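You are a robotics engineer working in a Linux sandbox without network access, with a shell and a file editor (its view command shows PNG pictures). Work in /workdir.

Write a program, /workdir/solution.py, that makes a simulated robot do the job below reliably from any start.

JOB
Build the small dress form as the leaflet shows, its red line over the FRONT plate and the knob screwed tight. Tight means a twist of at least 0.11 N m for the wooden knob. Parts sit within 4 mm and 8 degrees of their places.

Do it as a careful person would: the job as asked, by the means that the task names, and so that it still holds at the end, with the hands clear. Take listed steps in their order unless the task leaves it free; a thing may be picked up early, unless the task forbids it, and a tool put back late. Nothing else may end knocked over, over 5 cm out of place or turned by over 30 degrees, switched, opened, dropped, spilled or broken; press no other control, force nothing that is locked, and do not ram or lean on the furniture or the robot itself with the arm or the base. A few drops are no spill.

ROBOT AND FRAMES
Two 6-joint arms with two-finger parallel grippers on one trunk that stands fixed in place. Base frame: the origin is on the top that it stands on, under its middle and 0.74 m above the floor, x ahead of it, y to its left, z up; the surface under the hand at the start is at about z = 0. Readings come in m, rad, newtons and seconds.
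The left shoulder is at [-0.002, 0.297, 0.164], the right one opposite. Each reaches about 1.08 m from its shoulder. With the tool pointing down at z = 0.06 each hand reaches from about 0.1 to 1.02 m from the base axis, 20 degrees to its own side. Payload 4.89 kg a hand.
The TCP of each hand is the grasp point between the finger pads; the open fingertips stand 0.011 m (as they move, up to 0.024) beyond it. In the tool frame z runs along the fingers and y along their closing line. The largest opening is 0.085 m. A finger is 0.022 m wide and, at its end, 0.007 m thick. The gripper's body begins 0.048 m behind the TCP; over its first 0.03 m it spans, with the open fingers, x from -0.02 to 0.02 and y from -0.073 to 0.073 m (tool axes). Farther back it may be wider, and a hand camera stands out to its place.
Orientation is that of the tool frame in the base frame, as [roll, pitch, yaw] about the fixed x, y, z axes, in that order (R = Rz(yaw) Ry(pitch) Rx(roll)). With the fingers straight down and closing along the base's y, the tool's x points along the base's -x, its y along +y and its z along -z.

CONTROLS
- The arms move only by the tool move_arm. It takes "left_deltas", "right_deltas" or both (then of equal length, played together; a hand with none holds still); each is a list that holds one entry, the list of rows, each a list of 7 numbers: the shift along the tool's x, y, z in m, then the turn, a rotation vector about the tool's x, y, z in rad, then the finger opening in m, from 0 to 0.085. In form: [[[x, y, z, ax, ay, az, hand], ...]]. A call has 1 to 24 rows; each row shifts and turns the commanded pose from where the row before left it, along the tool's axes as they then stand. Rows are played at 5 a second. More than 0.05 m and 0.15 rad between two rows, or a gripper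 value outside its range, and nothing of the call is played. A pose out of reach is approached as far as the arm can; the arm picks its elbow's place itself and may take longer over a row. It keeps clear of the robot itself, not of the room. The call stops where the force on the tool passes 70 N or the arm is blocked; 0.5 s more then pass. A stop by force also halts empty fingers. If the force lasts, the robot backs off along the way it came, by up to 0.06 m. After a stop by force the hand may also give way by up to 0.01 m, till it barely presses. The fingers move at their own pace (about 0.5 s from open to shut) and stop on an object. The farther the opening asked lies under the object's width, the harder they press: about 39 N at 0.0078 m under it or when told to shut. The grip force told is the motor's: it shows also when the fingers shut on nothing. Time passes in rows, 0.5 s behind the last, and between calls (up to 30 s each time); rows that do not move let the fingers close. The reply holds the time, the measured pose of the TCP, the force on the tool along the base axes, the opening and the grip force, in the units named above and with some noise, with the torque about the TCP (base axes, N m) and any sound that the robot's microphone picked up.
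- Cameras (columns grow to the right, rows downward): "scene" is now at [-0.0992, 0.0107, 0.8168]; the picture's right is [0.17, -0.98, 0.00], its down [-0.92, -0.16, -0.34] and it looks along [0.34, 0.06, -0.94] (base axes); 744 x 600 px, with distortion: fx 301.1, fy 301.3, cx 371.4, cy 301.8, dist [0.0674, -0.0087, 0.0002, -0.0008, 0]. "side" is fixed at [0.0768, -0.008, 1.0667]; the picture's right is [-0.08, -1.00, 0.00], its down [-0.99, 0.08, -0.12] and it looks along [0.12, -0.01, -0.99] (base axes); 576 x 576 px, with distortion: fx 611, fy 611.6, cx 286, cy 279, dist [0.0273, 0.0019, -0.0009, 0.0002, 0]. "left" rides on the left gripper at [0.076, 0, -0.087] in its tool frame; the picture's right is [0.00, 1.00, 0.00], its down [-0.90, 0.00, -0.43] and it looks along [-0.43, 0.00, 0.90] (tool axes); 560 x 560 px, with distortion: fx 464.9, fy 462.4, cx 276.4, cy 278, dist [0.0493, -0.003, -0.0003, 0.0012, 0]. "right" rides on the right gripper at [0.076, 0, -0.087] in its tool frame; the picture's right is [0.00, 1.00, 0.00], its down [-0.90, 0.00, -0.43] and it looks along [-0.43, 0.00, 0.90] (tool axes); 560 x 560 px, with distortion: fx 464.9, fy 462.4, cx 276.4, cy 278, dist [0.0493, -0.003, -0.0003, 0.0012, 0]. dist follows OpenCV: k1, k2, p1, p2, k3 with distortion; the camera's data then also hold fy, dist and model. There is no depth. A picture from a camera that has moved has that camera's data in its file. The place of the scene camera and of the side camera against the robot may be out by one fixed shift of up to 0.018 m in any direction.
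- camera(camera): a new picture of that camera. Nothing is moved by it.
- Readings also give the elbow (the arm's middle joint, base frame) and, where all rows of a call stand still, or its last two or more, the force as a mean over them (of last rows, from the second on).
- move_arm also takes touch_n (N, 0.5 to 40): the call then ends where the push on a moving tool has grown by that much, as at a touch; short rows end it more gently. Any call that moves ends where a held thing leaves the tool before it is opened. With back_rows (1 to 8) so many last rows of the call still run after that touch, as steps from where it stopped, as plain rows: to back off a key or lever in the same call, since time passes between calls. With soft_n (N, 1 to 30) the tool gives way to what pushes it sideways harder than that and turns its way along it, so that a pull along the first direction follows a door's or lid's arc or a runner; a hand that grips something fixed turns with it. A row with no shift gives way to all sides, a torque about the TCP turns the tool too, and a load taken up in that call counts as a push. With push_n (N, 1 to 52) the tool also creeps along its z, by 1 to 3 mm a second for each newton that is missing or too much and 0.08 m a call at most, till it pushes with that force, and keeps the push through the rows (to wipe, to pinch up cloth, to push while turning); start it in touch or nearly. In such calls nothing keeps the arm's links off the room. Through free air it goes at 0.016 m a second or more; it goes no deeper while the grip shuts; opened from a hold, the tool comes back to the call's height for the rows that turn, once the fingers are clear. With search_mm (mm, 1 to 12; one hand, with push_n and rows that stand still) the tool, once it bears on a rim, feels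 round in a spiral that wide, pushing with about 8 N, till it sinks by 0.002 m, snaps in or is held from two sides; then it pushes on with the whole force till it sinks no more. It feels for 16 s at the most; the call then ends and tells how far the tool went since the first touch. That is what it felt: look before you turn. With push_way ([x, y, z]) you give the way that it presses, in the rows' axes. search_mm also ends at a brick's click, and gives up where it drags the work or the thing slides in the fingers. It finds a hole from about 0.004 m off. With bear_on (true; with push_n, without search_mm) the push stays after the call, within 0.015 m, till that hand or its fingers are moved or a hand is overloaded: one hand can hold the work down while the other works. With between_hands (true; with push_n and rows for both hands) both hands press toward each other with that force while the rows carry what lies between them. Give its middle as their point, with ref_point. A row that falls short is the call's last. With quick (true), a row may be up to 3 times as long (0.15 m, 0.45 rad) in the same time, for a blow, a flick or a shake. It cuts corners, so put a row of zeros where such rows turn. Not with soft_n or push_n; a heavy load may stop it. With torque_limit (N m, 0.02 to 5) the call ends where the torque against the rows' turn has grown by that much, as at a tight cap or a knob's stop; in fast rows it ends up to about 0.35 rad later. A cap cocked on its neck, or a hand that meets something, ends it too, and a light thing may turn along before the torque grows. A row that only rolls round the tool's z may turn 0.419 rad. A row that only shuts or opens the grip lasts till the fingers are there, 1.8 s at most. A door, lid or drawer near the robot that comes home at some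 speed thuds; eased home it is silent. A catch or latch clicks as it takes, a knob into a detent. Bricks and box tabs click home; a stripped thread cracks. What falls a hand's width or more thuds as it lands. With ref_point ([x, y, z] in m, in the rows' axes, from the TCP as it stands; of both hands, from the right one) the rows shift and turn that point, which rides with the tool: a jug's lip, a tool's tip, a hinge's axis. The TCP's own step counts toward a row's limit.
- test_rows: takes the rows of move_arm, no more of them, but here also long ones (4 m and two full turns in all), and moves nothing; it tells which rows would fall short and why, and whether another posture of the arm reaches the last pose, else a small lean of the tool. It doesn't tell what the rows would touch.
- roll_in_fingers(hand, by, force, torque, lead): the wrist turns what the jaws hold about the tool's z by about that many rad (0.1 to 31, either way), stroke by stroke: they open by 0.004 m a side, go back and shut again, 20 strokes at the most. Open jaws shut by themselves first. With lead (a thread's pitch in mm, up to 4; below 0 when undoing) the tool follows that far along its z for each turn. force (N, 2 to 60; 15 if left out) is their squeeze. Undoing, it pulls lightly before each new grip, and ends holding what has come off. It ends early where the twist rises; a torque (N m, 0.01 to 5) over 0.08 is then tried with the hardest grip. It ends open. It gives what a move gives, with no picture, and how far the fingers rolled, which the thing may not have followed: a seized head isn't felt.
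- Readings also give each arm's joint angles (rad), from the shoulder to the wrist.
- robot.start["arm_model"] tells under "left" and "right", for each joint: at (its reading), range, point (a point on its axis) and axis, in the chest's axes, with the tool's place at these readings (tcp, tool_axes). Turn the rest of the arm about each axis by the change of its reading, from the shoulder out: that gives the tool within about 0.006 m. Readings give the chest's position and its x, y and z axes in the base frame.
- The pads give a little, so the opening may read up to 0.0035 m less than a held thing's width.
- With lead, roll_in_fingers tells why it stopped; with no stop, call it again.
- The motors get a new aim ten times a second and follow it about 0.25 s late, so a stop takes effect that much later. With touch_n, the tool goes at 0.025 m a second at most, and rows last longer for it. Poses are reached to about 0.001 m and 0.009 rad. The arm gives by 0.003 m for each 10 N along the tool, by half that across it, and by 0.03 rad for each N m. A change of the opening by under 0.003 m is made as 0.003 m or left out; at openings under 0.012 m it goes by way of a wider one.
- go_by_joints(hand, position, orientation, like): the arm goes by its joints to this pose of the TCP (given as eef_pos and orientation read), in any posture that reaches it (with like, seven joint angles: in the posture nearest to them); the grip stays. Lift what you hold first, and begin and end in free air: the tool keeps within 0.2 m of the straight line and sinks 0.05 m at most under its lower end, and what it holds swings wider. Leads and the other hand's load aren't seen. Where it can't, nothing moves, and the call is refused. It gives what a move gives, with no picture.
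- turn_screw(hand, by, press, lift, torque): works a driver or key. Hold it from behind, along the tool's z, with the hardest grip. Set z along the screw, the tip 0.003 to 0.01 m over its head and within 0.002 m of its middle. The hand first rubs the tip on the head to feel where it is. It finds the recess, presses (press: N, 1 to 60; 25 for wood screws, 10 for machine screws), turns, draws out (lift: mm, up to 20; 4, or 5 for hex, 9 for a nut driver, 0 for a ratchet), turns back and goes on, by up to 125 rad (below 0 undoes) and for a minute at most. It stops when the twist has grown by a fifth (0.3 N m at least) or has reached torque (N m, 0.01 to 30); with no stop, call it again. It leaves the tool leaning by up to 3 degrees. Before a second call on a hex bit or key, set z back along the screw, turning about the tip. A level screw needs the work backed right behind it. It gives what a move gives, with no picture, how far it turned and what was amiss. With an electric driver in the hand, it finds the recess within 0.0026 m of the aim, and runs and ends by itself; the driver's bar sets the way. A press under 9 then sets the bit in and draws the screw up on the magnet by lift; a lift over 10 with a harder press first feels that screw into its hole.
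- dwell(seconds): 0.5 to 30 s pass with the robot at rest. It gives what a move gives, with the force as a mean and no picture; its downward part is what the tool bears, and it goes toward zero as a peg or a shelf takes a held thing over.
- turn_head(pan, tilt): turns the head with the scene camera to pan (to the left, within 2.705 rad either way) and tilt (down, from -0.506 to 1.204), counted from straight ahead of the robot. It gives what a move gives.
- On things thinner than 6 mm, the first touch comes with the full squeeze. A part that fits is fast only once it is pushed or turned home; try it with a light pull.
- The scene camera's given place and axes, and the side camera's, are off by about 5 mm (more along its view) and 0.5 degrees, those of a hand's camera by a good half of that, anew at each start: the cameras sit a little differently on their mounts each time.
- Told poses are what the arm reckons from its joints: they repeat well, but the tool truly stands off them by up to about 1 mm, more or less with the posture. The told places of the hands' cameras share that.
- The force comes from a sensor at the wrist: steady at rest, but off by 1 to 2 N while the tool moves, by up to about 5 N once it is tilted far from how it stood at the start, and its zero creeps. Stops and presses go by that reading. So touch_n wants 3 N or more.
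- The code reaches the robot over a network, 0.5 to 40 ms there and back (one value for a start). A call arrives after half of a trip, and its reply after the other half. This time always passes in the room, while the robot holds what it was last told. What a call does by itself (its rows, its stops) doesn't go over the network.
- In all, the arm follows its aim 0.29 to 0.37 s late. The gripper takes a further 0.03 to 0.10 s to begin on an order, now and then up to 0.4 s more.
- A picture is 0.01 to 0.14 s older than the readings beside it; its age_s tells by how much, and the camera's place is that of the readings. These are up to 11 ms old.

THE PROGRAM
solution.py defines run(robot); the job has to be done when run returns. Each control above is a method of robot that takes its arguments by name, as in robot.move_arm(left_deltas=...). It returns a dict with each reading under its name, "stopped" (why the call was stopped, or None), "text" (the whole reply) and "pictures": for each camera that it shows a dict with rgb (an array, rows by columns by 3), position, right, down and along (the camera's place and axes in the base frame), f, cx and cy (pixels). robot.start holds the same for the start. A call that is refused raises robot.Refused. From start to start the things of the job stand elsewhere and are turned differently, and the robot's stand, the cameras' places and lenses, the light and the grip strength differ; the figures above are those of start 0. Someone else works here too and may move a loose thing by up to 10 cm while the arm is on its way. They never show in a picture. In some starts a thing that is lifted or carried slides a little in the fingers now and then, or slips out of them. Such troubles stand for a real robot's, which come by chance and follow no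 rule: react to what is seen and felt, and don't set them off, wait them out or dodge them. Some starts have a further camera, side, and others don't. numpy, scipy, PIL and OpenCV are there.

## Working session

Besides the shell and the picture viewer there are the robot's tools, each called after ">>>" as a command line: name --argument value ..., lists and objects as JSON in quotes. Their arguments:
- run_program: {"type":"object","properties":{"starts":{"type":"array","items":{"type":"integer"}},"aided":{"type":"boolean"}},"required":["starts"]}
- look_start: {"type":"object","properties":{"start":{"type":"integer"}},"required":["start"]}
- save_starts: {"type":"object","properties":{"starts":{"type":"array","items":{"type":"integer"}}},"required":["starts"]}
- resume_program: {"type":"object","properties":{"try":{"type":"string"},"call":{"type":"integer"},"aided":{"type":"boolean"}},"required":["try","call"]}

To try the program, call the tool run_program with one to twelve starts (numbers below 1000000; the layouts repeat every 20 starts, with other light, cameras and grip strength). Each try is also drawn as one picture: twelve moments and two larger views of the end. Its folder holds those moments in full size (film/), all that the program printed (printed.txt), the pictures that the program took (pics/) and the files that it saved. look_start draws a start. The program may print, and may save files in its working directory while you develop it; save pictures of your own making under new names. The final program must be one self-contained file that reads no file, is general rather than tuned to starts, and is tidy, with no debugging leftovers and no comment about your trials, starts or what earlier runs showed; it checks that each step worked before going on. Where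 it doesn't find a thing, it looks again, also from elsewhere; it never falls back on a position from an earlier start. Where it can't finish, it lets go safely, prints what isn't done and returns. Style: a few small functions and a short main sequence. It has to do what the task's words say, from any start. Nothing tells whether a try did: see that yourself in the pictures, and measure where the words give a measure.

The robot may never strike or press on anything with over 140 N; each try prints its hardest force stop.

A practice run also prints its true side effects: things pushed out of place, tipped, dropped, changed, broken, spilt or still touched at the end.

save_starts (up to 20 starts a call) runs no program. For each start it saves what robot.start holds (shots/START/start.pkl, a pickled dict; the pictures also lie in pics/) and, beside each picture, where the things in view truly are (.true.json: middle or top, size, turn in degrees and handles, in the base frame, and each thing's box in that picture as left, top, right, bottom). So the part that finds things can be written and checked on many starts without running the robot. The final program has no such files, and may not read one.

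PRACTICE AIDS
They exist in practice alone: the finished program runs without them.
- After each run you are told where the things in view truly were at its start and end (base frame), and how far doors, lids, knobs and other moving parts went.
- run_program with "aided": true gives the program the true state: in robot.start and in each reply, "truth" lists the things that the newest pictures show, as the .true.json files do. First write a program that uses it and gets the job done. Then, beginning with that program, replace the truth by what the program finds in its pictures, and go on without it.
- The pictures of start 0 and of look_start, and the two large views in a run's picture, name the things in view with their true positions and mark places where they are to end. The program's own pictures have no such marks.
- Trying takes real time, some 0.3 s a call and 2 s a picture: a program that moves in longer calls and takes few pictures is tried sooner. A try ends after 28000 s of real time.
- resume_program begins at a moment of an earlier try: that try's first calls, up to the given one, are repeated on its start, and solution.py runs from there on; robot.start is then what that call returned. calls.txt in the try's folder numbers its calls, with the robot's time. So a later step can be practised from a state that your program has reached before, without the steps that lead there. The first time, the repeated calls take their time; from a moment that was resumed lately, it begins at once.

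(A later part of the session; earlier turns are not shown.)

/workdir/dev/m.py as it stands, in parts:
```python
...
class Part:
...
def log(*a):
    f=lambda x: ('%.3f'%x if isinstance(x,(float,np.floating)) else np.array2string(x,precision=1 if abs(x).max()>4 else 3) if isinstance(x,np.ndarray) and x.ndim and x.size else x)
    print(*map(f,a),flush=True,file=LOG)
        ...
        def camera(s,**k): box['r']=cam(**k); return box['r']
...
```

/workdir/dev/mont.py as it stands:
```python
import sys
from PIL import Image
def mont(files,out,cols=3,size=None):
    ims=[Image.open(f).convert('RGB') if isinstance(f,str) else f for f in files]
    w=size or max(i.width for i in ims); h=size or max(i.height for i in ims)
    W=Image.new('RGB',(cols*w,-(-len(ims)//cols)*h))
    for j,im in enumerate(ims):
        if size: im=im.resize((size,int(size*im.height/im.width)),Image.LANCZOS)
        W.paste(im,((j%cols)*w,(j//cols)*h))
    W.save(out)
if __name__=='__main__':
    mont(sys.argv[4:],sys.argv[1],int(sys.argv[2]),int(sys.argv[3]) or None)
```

View /workdir/runs/039_start258/film.png

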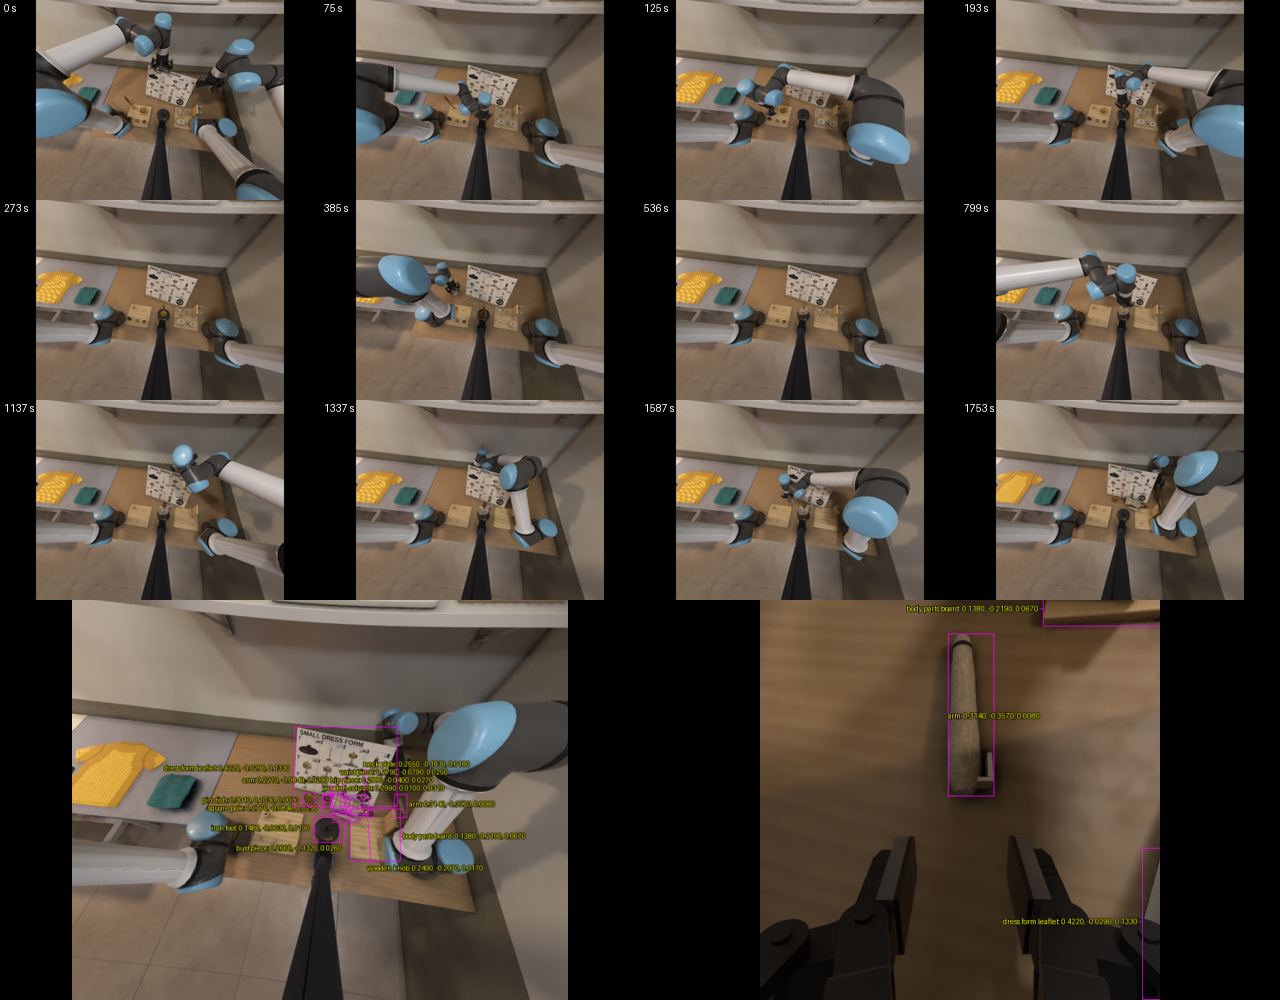

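```bash
cd /workdir/dev; sed -n '/^snap 128 /,$p' ../runs/039_start258/log.txt | cut -c1-220 | head -90; cat ../runs/039_start258/printed.txt | tail; ls ../runs/039_start258 | grep -v pkl; ls ../runs/039_start258/film
```

```text
snap 128 1383.400
inspect second arm [  338.7   328.7    11.9   861.4 -1806.7 -2071.4] 0.908 True
plan second arm 1 0
plan second arm 1 0
plan second arm 10 42
take second arm right [    7.4    27.8   -42.3  1614.4  1238.8 -1238.8] 0.018
travel right [ 1.169  0.695  1.542  2.58   2.022 -1.023] [0.019 0.034] 2
snap 129 1412.000
relocate second arm [-0.243 -0.057 -0.169 -0.272  0.984  0.076] 0.900 True
gap 0.017 23.6 [-1.3  1.7  0. ]
lifted second arm 0.017 0.600
lifted second arm 0.017 0.000
snap 130 1423.800
in hand second arm [ -0.6  -2.7   1.8  47.7 -14.6  -3.8] 0.845
travel right [ 0.983  0.498  1.593  1.883  1.611 -0.193] [0.032 0.036] 3
MISHAP it slipped out of the fingers
travel right [ 0.983  0.304  1.508  1.629  1.65  -0.406] [0.036 0.036] 2
snap 131 1435.600
travel right [ 0.895  0.354  1.489  1.805  1.547 -2.596] [0.036 0.036] 2
snap 132 1440.400
hunt second arm [0.279 0.127 0.   ] [(0.83, [293.0, 136.0, 9.0]), (0.57, [212.0, 174.0, 18.0]), (0.57, [322.0, 135.0, 16.0]), (0.52, [213.0, 239.0, 17.0]), (0.69, [320.0, 153.0, 55.0]), (0.49, [213.0, 214.0, 17.0]), (0.4
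travel right [ 0.943  0.43   1.737  2.122  1.56  -2.897] [0.036 0.023] 2
snap 133 1462.100
travel right [ 0.923  0.399  1.798  2.199  1.525 -1.52 ] [0.023 0.017] 3
snap 134 1465.700
travel right [0.957 0.386 1.831 2.261 1.582 0.258] [0.017 0.027] 2
snap 135 1469.900
inspect second arm [  316.8   190.8    12.  -1261.4   869.9   310.1] 0.830 True
plan second arm 1 0
plan second arm 1 0
plan second arm 0 0
plan second arm 0 0
plan second arm 0 0
plan second arm 10 297
take second arm right [ -12.9   -8.7  -20.  -613.9 1482.2  613.9] 0.027
travel right [ 0.957  0.477  1.715  2.234  1.549 -0.204] [0.027 0.025] 2
snap 136 1501.800
relocate second arm [ 0.083 -0.121 -0.597  0.72   0.697 -0.051] 0.778 True
gap 0.026 25.4 [1.  0.9 1. ]
lifted second arm 0.026 0.400
MISHAP it slipped out of the fingers
travel right [ 0.937  0.381  1.837  2.258  1.551 -0.459] [0.036 0.031] 2
snap 137 1519.500
travel right [0.975 0.406 1.789 2.206 1.615 1.324] [0.018 0.033] 2
snap 138 1523.700
travel right [1.008 0.581 1.465 1.777 1.679 2.768] [0.034 0.019] 2
snap 139 1527.300
inspect second arm [  303.6   204.3    12.  -1282.5 -1316.9 -1791.7] 0.874 True
plan second arm 1 0
plan second arm 1 10
take second arm right [   20.6     5.5    -7.7  2590.8   341.1 -1495.8] 0.021
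travel right [ 1.076  0.841  1.02   1.406  1.744 -0.043] [0.035 0.036] 2
snap 140 1547.500
relocate second arm [-0.074  0.011  0.505 -0.694 -0.165 -0.03 ] 0.923 True
gap 0.028 25.7 [1.2 0.2 0.7]
MISHAP the fingers missed it
travel right [ 0.953  0.407  1.792  2.218  1.53  -1.141] [0.036 0.036] 2
snap 141 1562.400
travel right [ 0.97   0.446  1.713  2.115  1.559 -2.87 ] [0.036 0.035] 2
snap 142 1566.300
travel right [0.993 0.409 1.795 2.24  1.598 0.643] [0.035 0.026] 2
snap 143 1574.000
inspect second arm [  309.1   200.2    12.2 -1513.9  -844.8 -1521.4] 0.909 True
plan second arm 1 0
plan second arm 1 2
take second arm right [   20.3    -5.4   -54.  -2789.6   367.3  1155.5] 0.018
travel right [1.058 0.954 0.871 1.092 1.726 0.095] [0.027 0.027] 2
snap 144 1589.800
relocate second arm [-0.065 -0.18  -0.2    0.404 -0.002  0.014] 0.875 True
gap 0.018 25.7 [ 2.2 -0.4  2.1]
lifted second arm 0.018 0.600
lifted second arm 0.018 0.600
snap 145 1601.700
in hand second arm [ -0.5   1.2   3.    0.9 -36.7   9.4] 0.686
snap 146 1601.700
peep [ 84 147  64  43 105 181 225 246 217 188 104  21 119 234 300 382 251] [0 0 1 0 0 0 0 0 0 1 1 0 0 0 0 0 0]
travel right [1.181 0.527 1.197 0.942 1.888 2.838] [0.035 0.032] 2
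snap 147 1609.500
in hand second arm [ 0.4 -1.7  1.2  3.9  2.3 -7.6] 0.817
base bust [ 0.2  0.2 -0.3 -3.   3.5  6.6] 0.790
travel right [1.286 0.499 1.298 1.013 1.825 2.909] [0.034 0.001] 2
snap 148 1614.100
in hand second arm [  1.3  -0.4  10.9 -20.  -83.7   1.9] 0.679
base bust [ 0.1  0.1 -0.5 -4.7  7.7  8.3] 0.788
try (0, 0) 0.000 False 3.385 [-1.3  4.7  3.8]
seat -6.978 [0.8 2.3 2.3]
snap 149 1628.500
peep [ 74 117  47  39  92 159 194 236 191 182  69  22  97 210 196 358 236] [0 0 1 0 0 0 0 0 0 1 1 0 0 0 0 0 0]
travel right [1.189 0.546 1.221 0.919 1.917 2.863] [-0.003  0.026] 2
SOUND heard thud
CRASH Abort()
calls.txt
film
film.png
log.txt
pics
printed.txt
solution.py
00_0s.png
01_75s.png
02_125s.png
03_193s.png
04_273s.png
05_385s.png
06_536s.png
07_799s.png
08_1137s.png
09_1337s.png
10_1587s.png
11_1753s.png
```

```bash
cd /workdir/dev; python rv.py 39.258 3 520 145:second 147:second,bust 148:second,bust 149:second,bust,hip,foot 148 149; tail -22 ../runs/039_start258/calls.txt
```

```text
603 1705.0 s move_arm
604 1705.0 s camera
605 1706.4 s dwell
606 1709.6 s move_arm
607 1710.9 s move_arm
608 1712.5 s move_arm
609 1715.4 s move_arm
610 1718.4 s move_arm
611 1719.9 s move_arm
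612 1719.9 s camera
613 1724.7 s move_arm
614 1724.7 s camera
615 1729.4 s move_arm
616 1729.4 s camera
617 1739.5 s move_arm
618 1745.1 s move_arm
619 1746.3 s move_arm
620 1746.3 s camera
621 1747.7 s dwell
622 1750.0 s move_arm
623 1752.7 s move_arm
624 1752.7 s camera
```

View /workdir/pics/a.png

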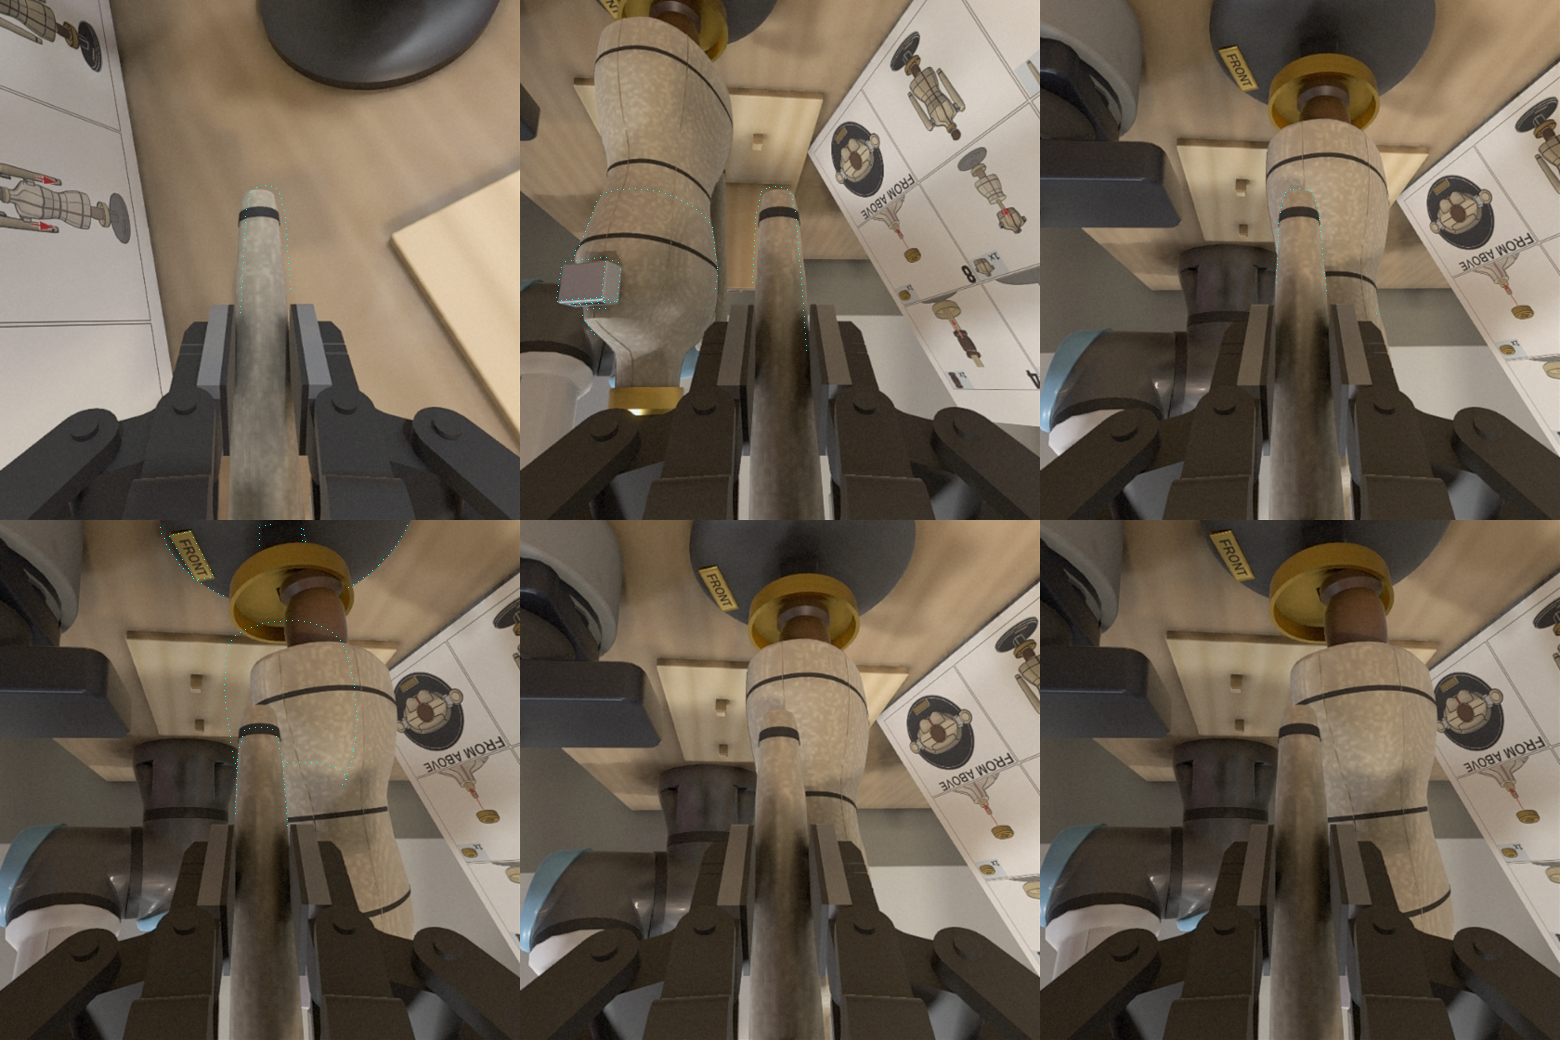

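```bash
cd /workdir/dev; python - <<'E'
import glob,re,numpy as np,collections
D=collections.defaultdict(list)
for f in glob.glob('../runs/0[23]*/log.txt'):
    for l in open(f):
        m=re.match(r'lifted (.*) ([\d.]+) (-?[\d.]+)$',l.strip())
        if m: D[m[1].replace('first ','').replace('second ','')].append(float(m[3]))
for k,v in D.items(): v=np.array(v); print(k,len(v),v.mean().round(2),v.std().round(2),np.percentile(v,[0,5,50,95,100]))
S=collections.defaultdict(list)
for f in glob.glob('../runs/0[23]*/log.txt'):
    name=None
    for l in open(f):
        if l.startswith('====='): name=l[6:].rsplit(' ',1)[0].replace('first ','').replace('second ','')
        if l.startswith('seat '): S[name].append((float(l.split()[1]),f.split('/')[2]))
for k,v in S.items():
    a=np.array([x[0] for x in v]); print(k,len(a),np.percentile(a,[0,5,50,95,100]).round(1),[x for x in v if abs(x[0]-np.median(a))>2.5])
E
grep -n -E "^(3[67][0-9]|38[0-5])\.[0-9] s" <(cut -d' ' -f2- ../runs/039_start257/calls.txt) | head -20; grep -n -E "^(13[56][0-9]|137[0-5])\.[0-9] s" <(cut -d' ' -f2- ../runs/039_start258/calls.txt)
```

```text
pole 142 1.09 0.43 [-0.1    0.405  1.05   1.9    2.2  ]
dish 138 0.92 0.44 [-0.3  0.2  0.9  1.7  2.6]
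column 206 0.67 0.44 [-0.5 -0.2  0.7  1.3  1.8]
hip 290 1.1 0.44 [-0.1  0.4  1.1  1.8  2.6]
waist 172 0.73 0.46 [-0.7  0.   0.7  1.5  2.1]
bust 166 1.27 0.49 [0.1 0.5 1.3 2.  2.6]
neck plate 146 0.79 0.38 [-0.3    0.2    0.75   1.375  2.   ]
knob 166 0.55 0.61 [-0.7   -0.375  0.5    1.75   2.6  ]
arm 320 0.64 0.51 [-0.7   -0.105  0.6    1.5    2.7  ]
pole 69 [-2.9 -0.8  0.   1.2  3.3] [(3.254, '032_start248'), (-2.934, '025_start139')]
dish 69 [-0.3 -0.1  0.5  1.   1.2] []
column 69 [-0.1  0.4  0.8  1.6  6. ] [(6.005, '030_start219'), (4.906, '025_start138')]
hip 69 [-7.000e-01 -1.000e-01  8.000e-01  2.200e+00  1.444e+02] [(45.194, '028_start187'), (144.435, '030_start211'), (128.286, '037_start237')]
waist 70 [-0.1  0.1  0.8  1.6  2.2] []
bust 67 [-0.4 -0.3  0.2  0.6  1. ] []
neck plate 66 [-0.4 -0.1  0.7  1.4  1.9] []
arm 128 [-7.  -2.1 -0.9  0.2  0.7] [(-6.978, '039_start258')]
None 1 [0.9 0.9 0.9 0.9 0.9] []
153:360.8 s dwell
154:364.1 s move_arm
155:365.4 s move_arm
156:366.7 s move_arm
157:367.7 s dwell
158:370.2 s move_arm
159:371.2 s dwell
160:371.3 s camera
161:377.6 s move_arm
162:379.4 s move_arm
163:384.3 s move_arm
164:384.3 s camera
483:1358.1 s move_arm
484:1360.0 s move_arm
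485:1360.0 s camera
486:1364.0 s move_arm
487:1366.8 s move_arm
488:1368.1 s move_arm
489:1370.5 s move_arm
490:1372.6 s move_arm
491:1374.1 s move_arm
492:1374.1 s camera
```

```bash
cd /workdir/dev; cat t35.py | head -30; grep -h -c "blocked" ../runs/0[23]*/log.txt | paste -sd+ | bc; grep -E "blocked|70 N" ../runs/0[23]*/log.txt | cut -c1-200; echo; grep -E "^try" ../runs/0[23]*/log.txt | grep -v "(0, 0) 0.000" | wc -l; grep -E "^try" ../runs/0[23]*/log.txt | grep -v "(0, 0) 0.000" | cut -d: -f1 | uniq -c
```

```text
from rv import *
import m,types
m.log=lambda *a:print(*a)
def mkrig(run,n):
    d=load(run,n)
    now={f'{h}_joint angles':np.insert(PARKED[h],2,0) for h in HANDS}
    rig=Rig(types.SimpleNamespace(start=now)); rig.hand=d['hand']; rig.poses=dict(d['poses'])
    for n in d['done']:
        seat=seat_under(rig,n,rig.poses[n],0.02)
        rig.done[n]=shift(*seat[:3,3]) if n=='pole' else rig.done[PARTS[kind(n)].base]@settled(n,seat)
    return rig,d
if __name__=='__main__':
    rig,d=mkrig('26.140',144); name='second arm'; pose=rig.poses[name]; print(pose)
    tools,widths,costs=grips('arm'); h=is_handy(name,pose); print(len(tools),h.sum())
    for hand in HANDS:
        for i in np.nonzero(h)[0]:
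            T=pose@tools[i]; st=[T@shift(z=-BACK),T,shift(z=LIFT)@T]; q=joints_for(hand,st)
            ot=np.r_[hand_beads(min(widths[i]+PLAY,WIDEST),.008),hand_beads(widths[i],.008)]
            if np.isnan(q).any(): continue
            g=clearance(hand,q,ot,rig.solids([name])); g0=clearance(hand,q,ot,[])
            c,r=arm_beads(hand,q,ot); per={k:gap_to_solids(c,r,[(P@pl,s) for pl,s in SOLIDS[kind(k)]]).min() for k,P in rig.poses.items() if k!=name}
            k=min(per,key=per.get)
            if g.min()>-.005: print(hand,i,T[:3,2],(tools[i][2,3]*1000).round(),g*1000,g0*1000,k,round(per[k]*1000,1))
../runs/030_start202/log.txt:stopped: stopped in row 6 (right hand): the arm was blocked (arm near the robot's body); the commanded pose is now the measured one
../runs/030_start219/log.txt:stopped: stopped in row 5 (left hand): the arm was blocked (forearm on something outside); the commanded pose is now the measured one
../runs/039_start257/log.txt:stopped: stopped in row 7 (left hand): the force on the tool passed its limit at 70 N (the readings are from after the stop); the commanded pose is now the measured one
../runs/039_start258/log.txt:stopped: stopped in row 6 (right hand): the arm was blocked (upper arm on something outside); the commanded pose is now the measured one
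../runs/039_start258/log.txt:stopped: stopped in row 10 (right hand): the arm was blocked (forearm on something outside); the commanded pose is now the measured one

32
      4 ../runs/024_start105/log.txt
      6 ../runs/024_start111/log.txt
      3 ../runs/025_start121/log.txt
      1 ../runs/025_start138/log.txt
      1 ../runs/027_start140/log.txt
      6 ../runs/030_start201/log.txt
      1 ../runs/032_start235/log.txt
      1 ../runs/032_start238/log.txt
      1 ../runs/036_start224/log.txt
      1 ../runs/039_start253/log.txt
      3 ../runs/039_start255/log.txt
      1 ../runs/039_start257/log.txt
      3 ../runs/039_start259/log.txtbash: bc: command not found
```

```bash
cd /workdir/dev; cat > ../solution.py <<'E'
import pickle
def run(robot):
    s=robot.start
    print(s['text'])
    pickle.dump({k:v for k,v in s.items() if k!='pictures'},open('state.pkl','wb'))
    for c in ('scene','left','right'): robot.camera(camera=c)
E
sed -n 158,164p ../runs/039_start257/calls.txt
```

```text
158 370.2 s move_arm
159 371.2 s dwell
160 371.3 s camera
161 377.6 s move_arm
162 379.4 s move_arm
163 384.3 s move_arm
164 384.3 s camera
```

>>> resume_program --try "039_start257" --call 162

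```text
start 257: the program ran to its end; ended at 379 s after 3 calls; force stops 1, the hardest at 70 N; side effects: form hips is still touched; picture: runs/040_start257/film.png
truly, at the start (base frame, m): iron foot middle [0.169, -0.01, 0.019], turned -76.0 degrees; square pole middle [0.181, 0.293, 0.131], turned -90.0 degrees; pin dish middle [0.164, 0.19, 0.021], turned -90.0 degrees; wooden column middle [0.069, 0.293, 0.029], turned -90.0 degrees; hip piece middle [0.076, -0.156, 0.033], turned -89.0 degrees; waist piece middle [0.077, -0.26, 0.022], turned -89.0 degrees; bust piece middle [0.171, -0.158, 0.046], turned -89.0 degrees; neck plate middle [0.064, 0.225, 0.013], turned -90.0 degrees; arm middle [0.157, -0.283, 0.083], turned -89.0 degrees; arm middle [0.207, -0.281, 0.083], turned -89.0 degrees; wooden knob middle [0.064, 0.159, 0.022], turned -90.0 degrees; dress form leaflet middle [0.359, -0.003, 0.133], turned -91.0 degrees; body parts board middle [0.127, -0.207, 0.067], turned -89.0 degrees
truly, at the end (base frame, m): iron foot middle [0.169, -0.01, 0.019], turned -76.0 degrees; square pole middle [0.171, -0.012, 0.135], turned 14.0 degrees; pin dish middle [0.169, -0.011, 0.044], turned -76.0 degrees; wooden column middle [0.17, -0.011, 0.063], turned 14.0 degrees; hip piece middle [0.335, 0.096, 0.108], turned -99.0 degrees; waist piece middle [0.077, -0.26, 0.022], turned -89.0 degrees; bust piece middle [0.171, -0.158, 0.046], turned -89.0 degrees; neck plate middle [0.064, 0.225, 0.013], turned -90.0 degrees; arm middle [0.158, -0.282, 0.083], turned -89.0 degrees; arm middle [0.207, -0.281, 0.083], turned -89.0 degrees; wooden knob middle [0.064, 0.159, 0.022], turned -90.0 degrees; dress form leaflet middle [0.404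, -0.003, 0.133], turned -99.0 degrees; stand parts board middle [0.119, 0.226, 0.017], turned -90.0 degrees; body parts board middle [0.128, -0.207, 0.067], turned -89.0 degrees
time: 379.4
left_eef_pos: [0.3348, 0.0916, 0.1101]
left_orientation: [3.117, -0.37, 1.435]
left_force: [0.3, 0.0, -1.0]
left_moment: [0.01, 0.06, -0.01]
left_finger_gap: 0.0536
left_grasp_force: 25.3
left_joint angles: [0.737, 0.126, 0.0, 2.073, 2.005, 1.888, -0.944]
left_elbow: [0.0951, 0.3788, 0.586]
right_eef_pos: [-0.0628, -0.2516, 0.7266]
right_orientation: [3.14, 0.0, -1.64]
right_force: [0.8, 0.3, -0.3]
right_moment: [-0.03, 0.12, -0.01]
right_finger_gap: 0.0852
right_grasp_force: 0.0
right_joint angles: [1.501, -0.079, 0.0, 0.318, 0.241, 1.569, 0.0]
right_elbow: [0.0511, -0.453, 0.5879]
left joints allow a turn about the tool's z of: [2.094, -4.014]
chest position: [-0.0001, -0.0001, 0.1641]
chest axes: [[1.0, 0.0, 0.0], [0.0, 1.0, 0.0], [0.0, 0.0, 1.0]]
head pan, tilt: [0.058, 1.232]
stops so far: 1, the hardest at 70 N
stopped in row 7 (left hand): the force on the tool passed its limit at 70 N (the readings are from after the stop); the commanded pose is now the measured one
```

```bash
cd /workdir/dev; grep -E "^seek|^follow" ../runs/039_start257/log.txt | cut -c1-200; for f in ../runs/0[23]*/log.txt; do grep -H "^seek leaflet" $f | cut -c9-170; done | awk '{print}' | cut -c1-150; python rv.py 39.257 3 500 1 2 3 4:leaflet 43:leaflet 45:leaflet
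```

```text
seek leaflet [  358.9  -216.1     0.     -0.     -0.  -1584.2] [0.36  0.441 0.355 0.623 0.586 0.656]
seek stand board [  120.7   220.3     0.      0.      0.  -1566.7] [0.443 0.936]
seek body board [  129.2  -211.      0.      0.      0.  -1542.7] [0.4   0.544 0.882]
seek foot [  171.1   -15.9     0.      0.      0.  -1364. ] [0.879]
follow foot [  0.9   0.4   0.   -0.    0.  -14.5] 0.821
seek foot [  170.6   -11.4     0.      0.      0.  -1011.3] [0.83]
024_start100/log.txt:seek leaflet [  394.      0.7     0.     -0.     -0.  -1585.5] [0.409 0.33  0.439 0.797]
024_start103/log.txt:seek leaflet [  408.7    12.      0.     -0.     -0.  -1747.8] [0.283 0.327 0.292 0.915]
024_start104/log.txt:seek leaflet [  400.     34.9     0.      0.      0.  -1497.7] [0.267 0.299 0.243 0.771 0.602 0.254]
024_start105/log.txt:seek leaflet [  399.8   -15.9    -0.     -0.     -0.  -1661.7] [0.324 0.351 0.243 0.887]
024_start107/log.txt:seek leaflet [  358.8    11.7     0.     -0.     -0.  -1595.3] [0.311 0.307 0.262 0.76  0.52  0.561]
024_start109/log.txt:seek leaflet [  409.    -20.      0.     -0.     -0.  -1624.1] [0.301 0.369 0.34  0.866]
024_start110/log.txt:seek leaflet [  407.2   -30.8     0.      0.      0.  -1369.9] [0.334 0.359 0.31  0.824]
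024_start111/log.txt:seek leaflet [  388.8   -12.3     0.      0.      0.  -1499.1] [0.406 0.393 0.338 0.807]
024_start112/log.txt:seek leaflet [  376.8   -37.6     0.      0.      0.  -1446.2] [0.381 0.415 0.435 0.768 0.433 0.582]
024_start114/log.txt:seek leaflet [  409.5     6.2     0.     -0.     -0.  -1688.8] [0.275 0.32  0.283 0.805]
024_start116/log.txt:seek leaflet [  384.5   -10.8     0.     -0.     -0.  -1733.1] [0.383 0.249 0.272 0.786]
025_start121/log.txt:seek leaflet [  379.5    -8.3     0.      0.      0.  -1448.5] [0.312 0.27  0.342 0.664 0.434 0.276]
025_start122/log.txt:seek leaflet [  389.2     3.1     0.      0.      0.  -1470.3] [0.307 0.291 0.22  0.837]
025_start128/log.txt:seek leaflet [  399.4   -32.8     0.     -0.     -0.  -1802.4] [0.295 0.247 0.29  0.864]
025_start131/log.txt:seek leaflet [  389.5   -11.5     0.      0.      0.  -1499. ] [0.289 0.309 0.298 0.884]
025_start133/log.txt:seek leaflet [  423.7    41.6    -0.      0.      0.  -1334.3] [0.344 0.327 0.315 0.843]
025_start135/log.txt:seek leaflet [  365.5    -9.7     0.      0.      0.  -1485.6] [0.38  0.391 0.429 0.627 0.528 0.516]
025_start135/log.txt:seek leaflet [  365.5   -11.4     0.      0.      0.  -1478.6] [0.402 0.35  0.364 0.638 0.503 0.553]
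025_start137/log.txt:seek leaflet [  358.2    -1.7    -0.     -0.     -0.  -1581.9] [0.4   0.304 0.309 0.741 0.463 0.623]
025_start138/log.txt:seek leaflet [  342.3  -221.7     0.     -0.     -0.  -1786. ] [0.387 0.317 0.317 0.548 0.209 0.586]
025_start138/log.txt:seek leaflet [  390.4   -17.2     0.     -0.     -0.  -1809.8] [0.306 0.216 0.423 0.79 ]
025_start139/log.txt:seek leaflet [  452.4    23.4     0.     -0.     -0.  -1707.3] [0.285 0.263 0.326 0.89 ]
025_start140/log.txt:seek leaflet [  394.1     3.3     0.     -0.     -0.  -1582.1] [0.415 0.417 0.348 0.821]
025_start143/log.txt:seek leaflet [  409.3    13.4     0.     -0.     -0.  -1748.1] [0.316 0.322 0.312 0.935]
028_start160/log.txt:seek leaflet [  395.6     0.3     0.     -0.     -0.  -1590.6] [0.447 0.367 0.429 0.831]
028_start164/log.txt:seek leaflet [  400.6    40.1     0.      0.      0.  -1474.6] [0.317 0.345 0.283 0.897]
028_start165/log.txt:seek leaflet [  392.9   -15.4     0.     -0.     -0.  -1662.4] [0.343 0.245 0.224 0.863]
028_start167/log.txt:seek leaflet [  366.8    12.7    -0.     -0.     -0.  -1597.3] [0.419 0.313 0.287 0.781]
028_start169/log.txt:seek leaflet [  409.1   -28.4    -0.     -0.     -0.  -1623.7] [0.428 0.275 0.304 0.962]
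028_start170/log.txt:seek leaflet [  402.3   -35.3     0.      0.      0.  -1377.6] [0.4   0.342 0.306 0.811]
028_start172/log.txt:seek leaflet [  365.9   -42.5     0.      0.      0.  -1481.5] [0.297 0.292 0.306 0.513 0.409 0.336]
028_start172/log.txt:seek leaflet [  379.7   -47.3     0.      0.      0.  -1445.8] [0.291 0.196 0.288 0.659 0.502 0.589]
028_start174/log.txt:seek leaflet [  413.4     1.9     0.     -0.     -0.  -1696.4] [0.308 0.287 0.41  0.874]
028_start176/log.txt:seek leaflet [  386.8   -14.3     0.     -0.     -0.  -1726.7] [0.3   0.332 0.243 0.752 0.621 0.579]
028_start180/log.txt:seek leaflet [  392.8     0.4     0.     -0.     -0.  -1588.8] [0.29  0.406 0.257 0.778 0.632 0.572]
028_start183/log.txt:seek leaflet [  408.9    11.8     0.     -0.     -0.  -1758.1] [0.373 0.401 0.394 0.932]
028_start187/log.txt:seek leaflet [  371.4    13.3     0.     -0.     -0.  -1602.4] [0.367 0.369 0.261 0.784]
030_start201/log.txt:seek leaflet [  374.2    -9.      0.      0.      0.  -1442.4] [0.292 0.312 0.396 0.814]
030_start202/log.txt:seek leaflet [  388.8     4.4     0.      0.      0.  -1471. ] [0.26  0.306 0.265 0.878]
030_start208/log.txt:seek leaflet [  396.6   -30.3     0.     -0.     -0.  -1812.1] [0.418 0.263 0.409 0.765 0.582 0.577]
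030_start211/log.txt:seek leaflet [  393.    -11.5     0.      0.      0.  -1499.7] [0.277 0.285 0.249 0.865]
030_start213/log.txt:seek leaflet [  416.3    45.4     0.      0.      0.  -1338.7] [0.28  0.336 0.267 0.921]
030_start215/log.txt:seek leaflet [  367.6    -2.1     0.      0.      0.  -1457.9] [0.291 0.321 0.283 0.753 0.296 0.648]
030_start217/log.txt:seek leaflet [  359.6  -214.3     0.     -0.     -0.  -1587. ] [0.405 0.245 0.309 0.57  0.518 0.645]
030_start217/log.txt:seek leaflet [  363.     -4.2     0.     -0.     -0.  -1587.6] [0.471 0.325 0.298 0.662 0.542 0.532]
030_start218/log.txt:seek leaflet [  389.    -21.4     0.     -0.     -0.  -1822.1] [0.368 0.284 0.253 0.781]
030_start219/log.txt:seek leaflet [  454.6    32.5    -0.     -0.     -0.  -1698.5] [0.455 0.297 0.4   0.862]
030_start224/log.txt:seek leaflet [  398.2    37.9     0.      0.      0.  -1477.6] [0.362 0.371 0.309 0.851]
030_start225/log.txt:seek leaflet [  395.6   -13.7     0.     -0.     -0.  -1664.4] [0.271 0.346 0.247 0.842]
030_start229/log.txt:seek leaflet [  409.8   -26.7     0.     -0.     -0.  -1621.6] [0.286 0.267 0.258 0.875]
032_start230/log.txt:seek leaflet [  405.7   -33.6     0.      0.      0.  -1372.4] [0.407 0.361 0.31  0.84 ]
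032_start231/log.txt:seek leaflet [  390.    -12.2     0.      0.      0.  -1498.2] [0.29  0.375 0.311 0.879]
032_start232/log.txt:seek leaflet [  366.    -41.1     0.      0.      0.  -1480.1] [0.297 0.313 0.285 0.532 0.417 0.276]
032_start232/log.txt:seek leaflet [  406.5  -245.5     0.      0.      0.  -1435.9] [0.307 0.24  0.328 0.579 0.508 0.607]
032_start233/log.txt:seek leaflet [  417.1    48.3     0.      0.      0.  -1339.1] [0.45  0.407 0.36  0.87 ]
032_start234/log.txt:seek leaflet [  410.      1.3     0.     -0.     -0.  -1697.8] [0.24  0.23  0.307 0.818]
032_start235/log.txt:seek leaflet [  370.1    -5.5     0.      0.      0.  -1463.3] [0.271 0.336 0.287 0.785]
032_start236/log.txt:seek leaflet [  391.2    -6.      0.     -0.     -0.  -1729. ] [0.327 0.348 0.289 0.834]
032_start237/log.txt:seek leaflet [  355.9    -3.7     0.     -0.     -0.  -1588. ] [0.309 0.265 0.264 0.692 0.464 0.571]
032_start238/log.txt:seek leaflet [  385.1   -20.6     0.     -0.     -0.  -1820.2] [0.383 0.316 0.28  0.756 0.627 0.591]
032_start239/log.txt:seek leaflet [  452.8    23.5     0.     -0.     -0.  -1709.1] [0.288 0.281 0.332 0.917]
032_start242/log.txt:seek leaflet [  386.     -0.4     0.      0.      0.  -1469.1] [0.361 0.395 0.358 0.882]
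032_start248/log.txt:seek leaflet [  350.2  -234.8     0.     -0.     -0.  -1767.4] [0.4   0.399 0.374 0.584 0.268 0.675]
039_start250/log.txt:seek leaflet [  400.5   -35.4     0.      0.      0.  -1378. ] [0.346 0.375 0.342 0.787]
039_start251/log.txt:seek leaflet [  392.6   -11.1     0.      0.      0.  -1498.6] [0.305 0.364 0.313 0.878]
039_start252/log.txt:seek leaflet [  379.4   -34.      0.      0.      0.  -1448.1] [0.466 0.25  0.38  0.694 0.435 0.223]
039_start253/log.txt:seek leaflet [  418.5    50.9     0.      0.      0.  -1346.2] [0.34  0.351 0.484 0.846]
039_start254/log.txt:seek leaflet [  414.1     7.6     0.     -0.     -0.  -1693.9] [0.218 0.262 0.209 0.903]
039_start255/log.txt:seek leaflet [  372.1   -10.      0.      0.      0.  -1462.5] [0.291 0.354 0.296 0.774 0.332 0.426]
039_start256/log.txt:seek leaflet [  387.6    -6.4     0.     -0.     -0.  -1729.1] [0.277 0.302 0.275 0.869]
039_start257/log.txt:seek leaflet [  358.9  -216.1     0.     -0.     -0.  -1584.2] [0.36  0.441 0.355 0.623 0.586 0.656]
039_start258/log.txt:seek leaflet [  337.3  -223.8     0.     -0.     -0.  -1825.1] [0.365 0.344 0.318 0.554 0.249 0.62 ]
039_start258/log.txt:seek leaflet [  392.6   -19.2     0.     -0.     -0.  -1812.9] [0.308 0.272 0.445 0.798]
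039_start259/log.txt:seek leaflet [  454.7    30.5     0.     -0.     -0.  -1692.6] [0.401 0.265 0.301 0.819]
039_start260/log.txt:seek leaflet [  406.9     0.1     0.      0.      0.  -1558.5] [0.274 0.381 0.337 0.808]
039_start261/log.txt:seek leaflet [  375.9   -13.7     0.      0.      0.  -1452.4] [0.29  0.323 0.302 0.695 0.297 0.542]
```

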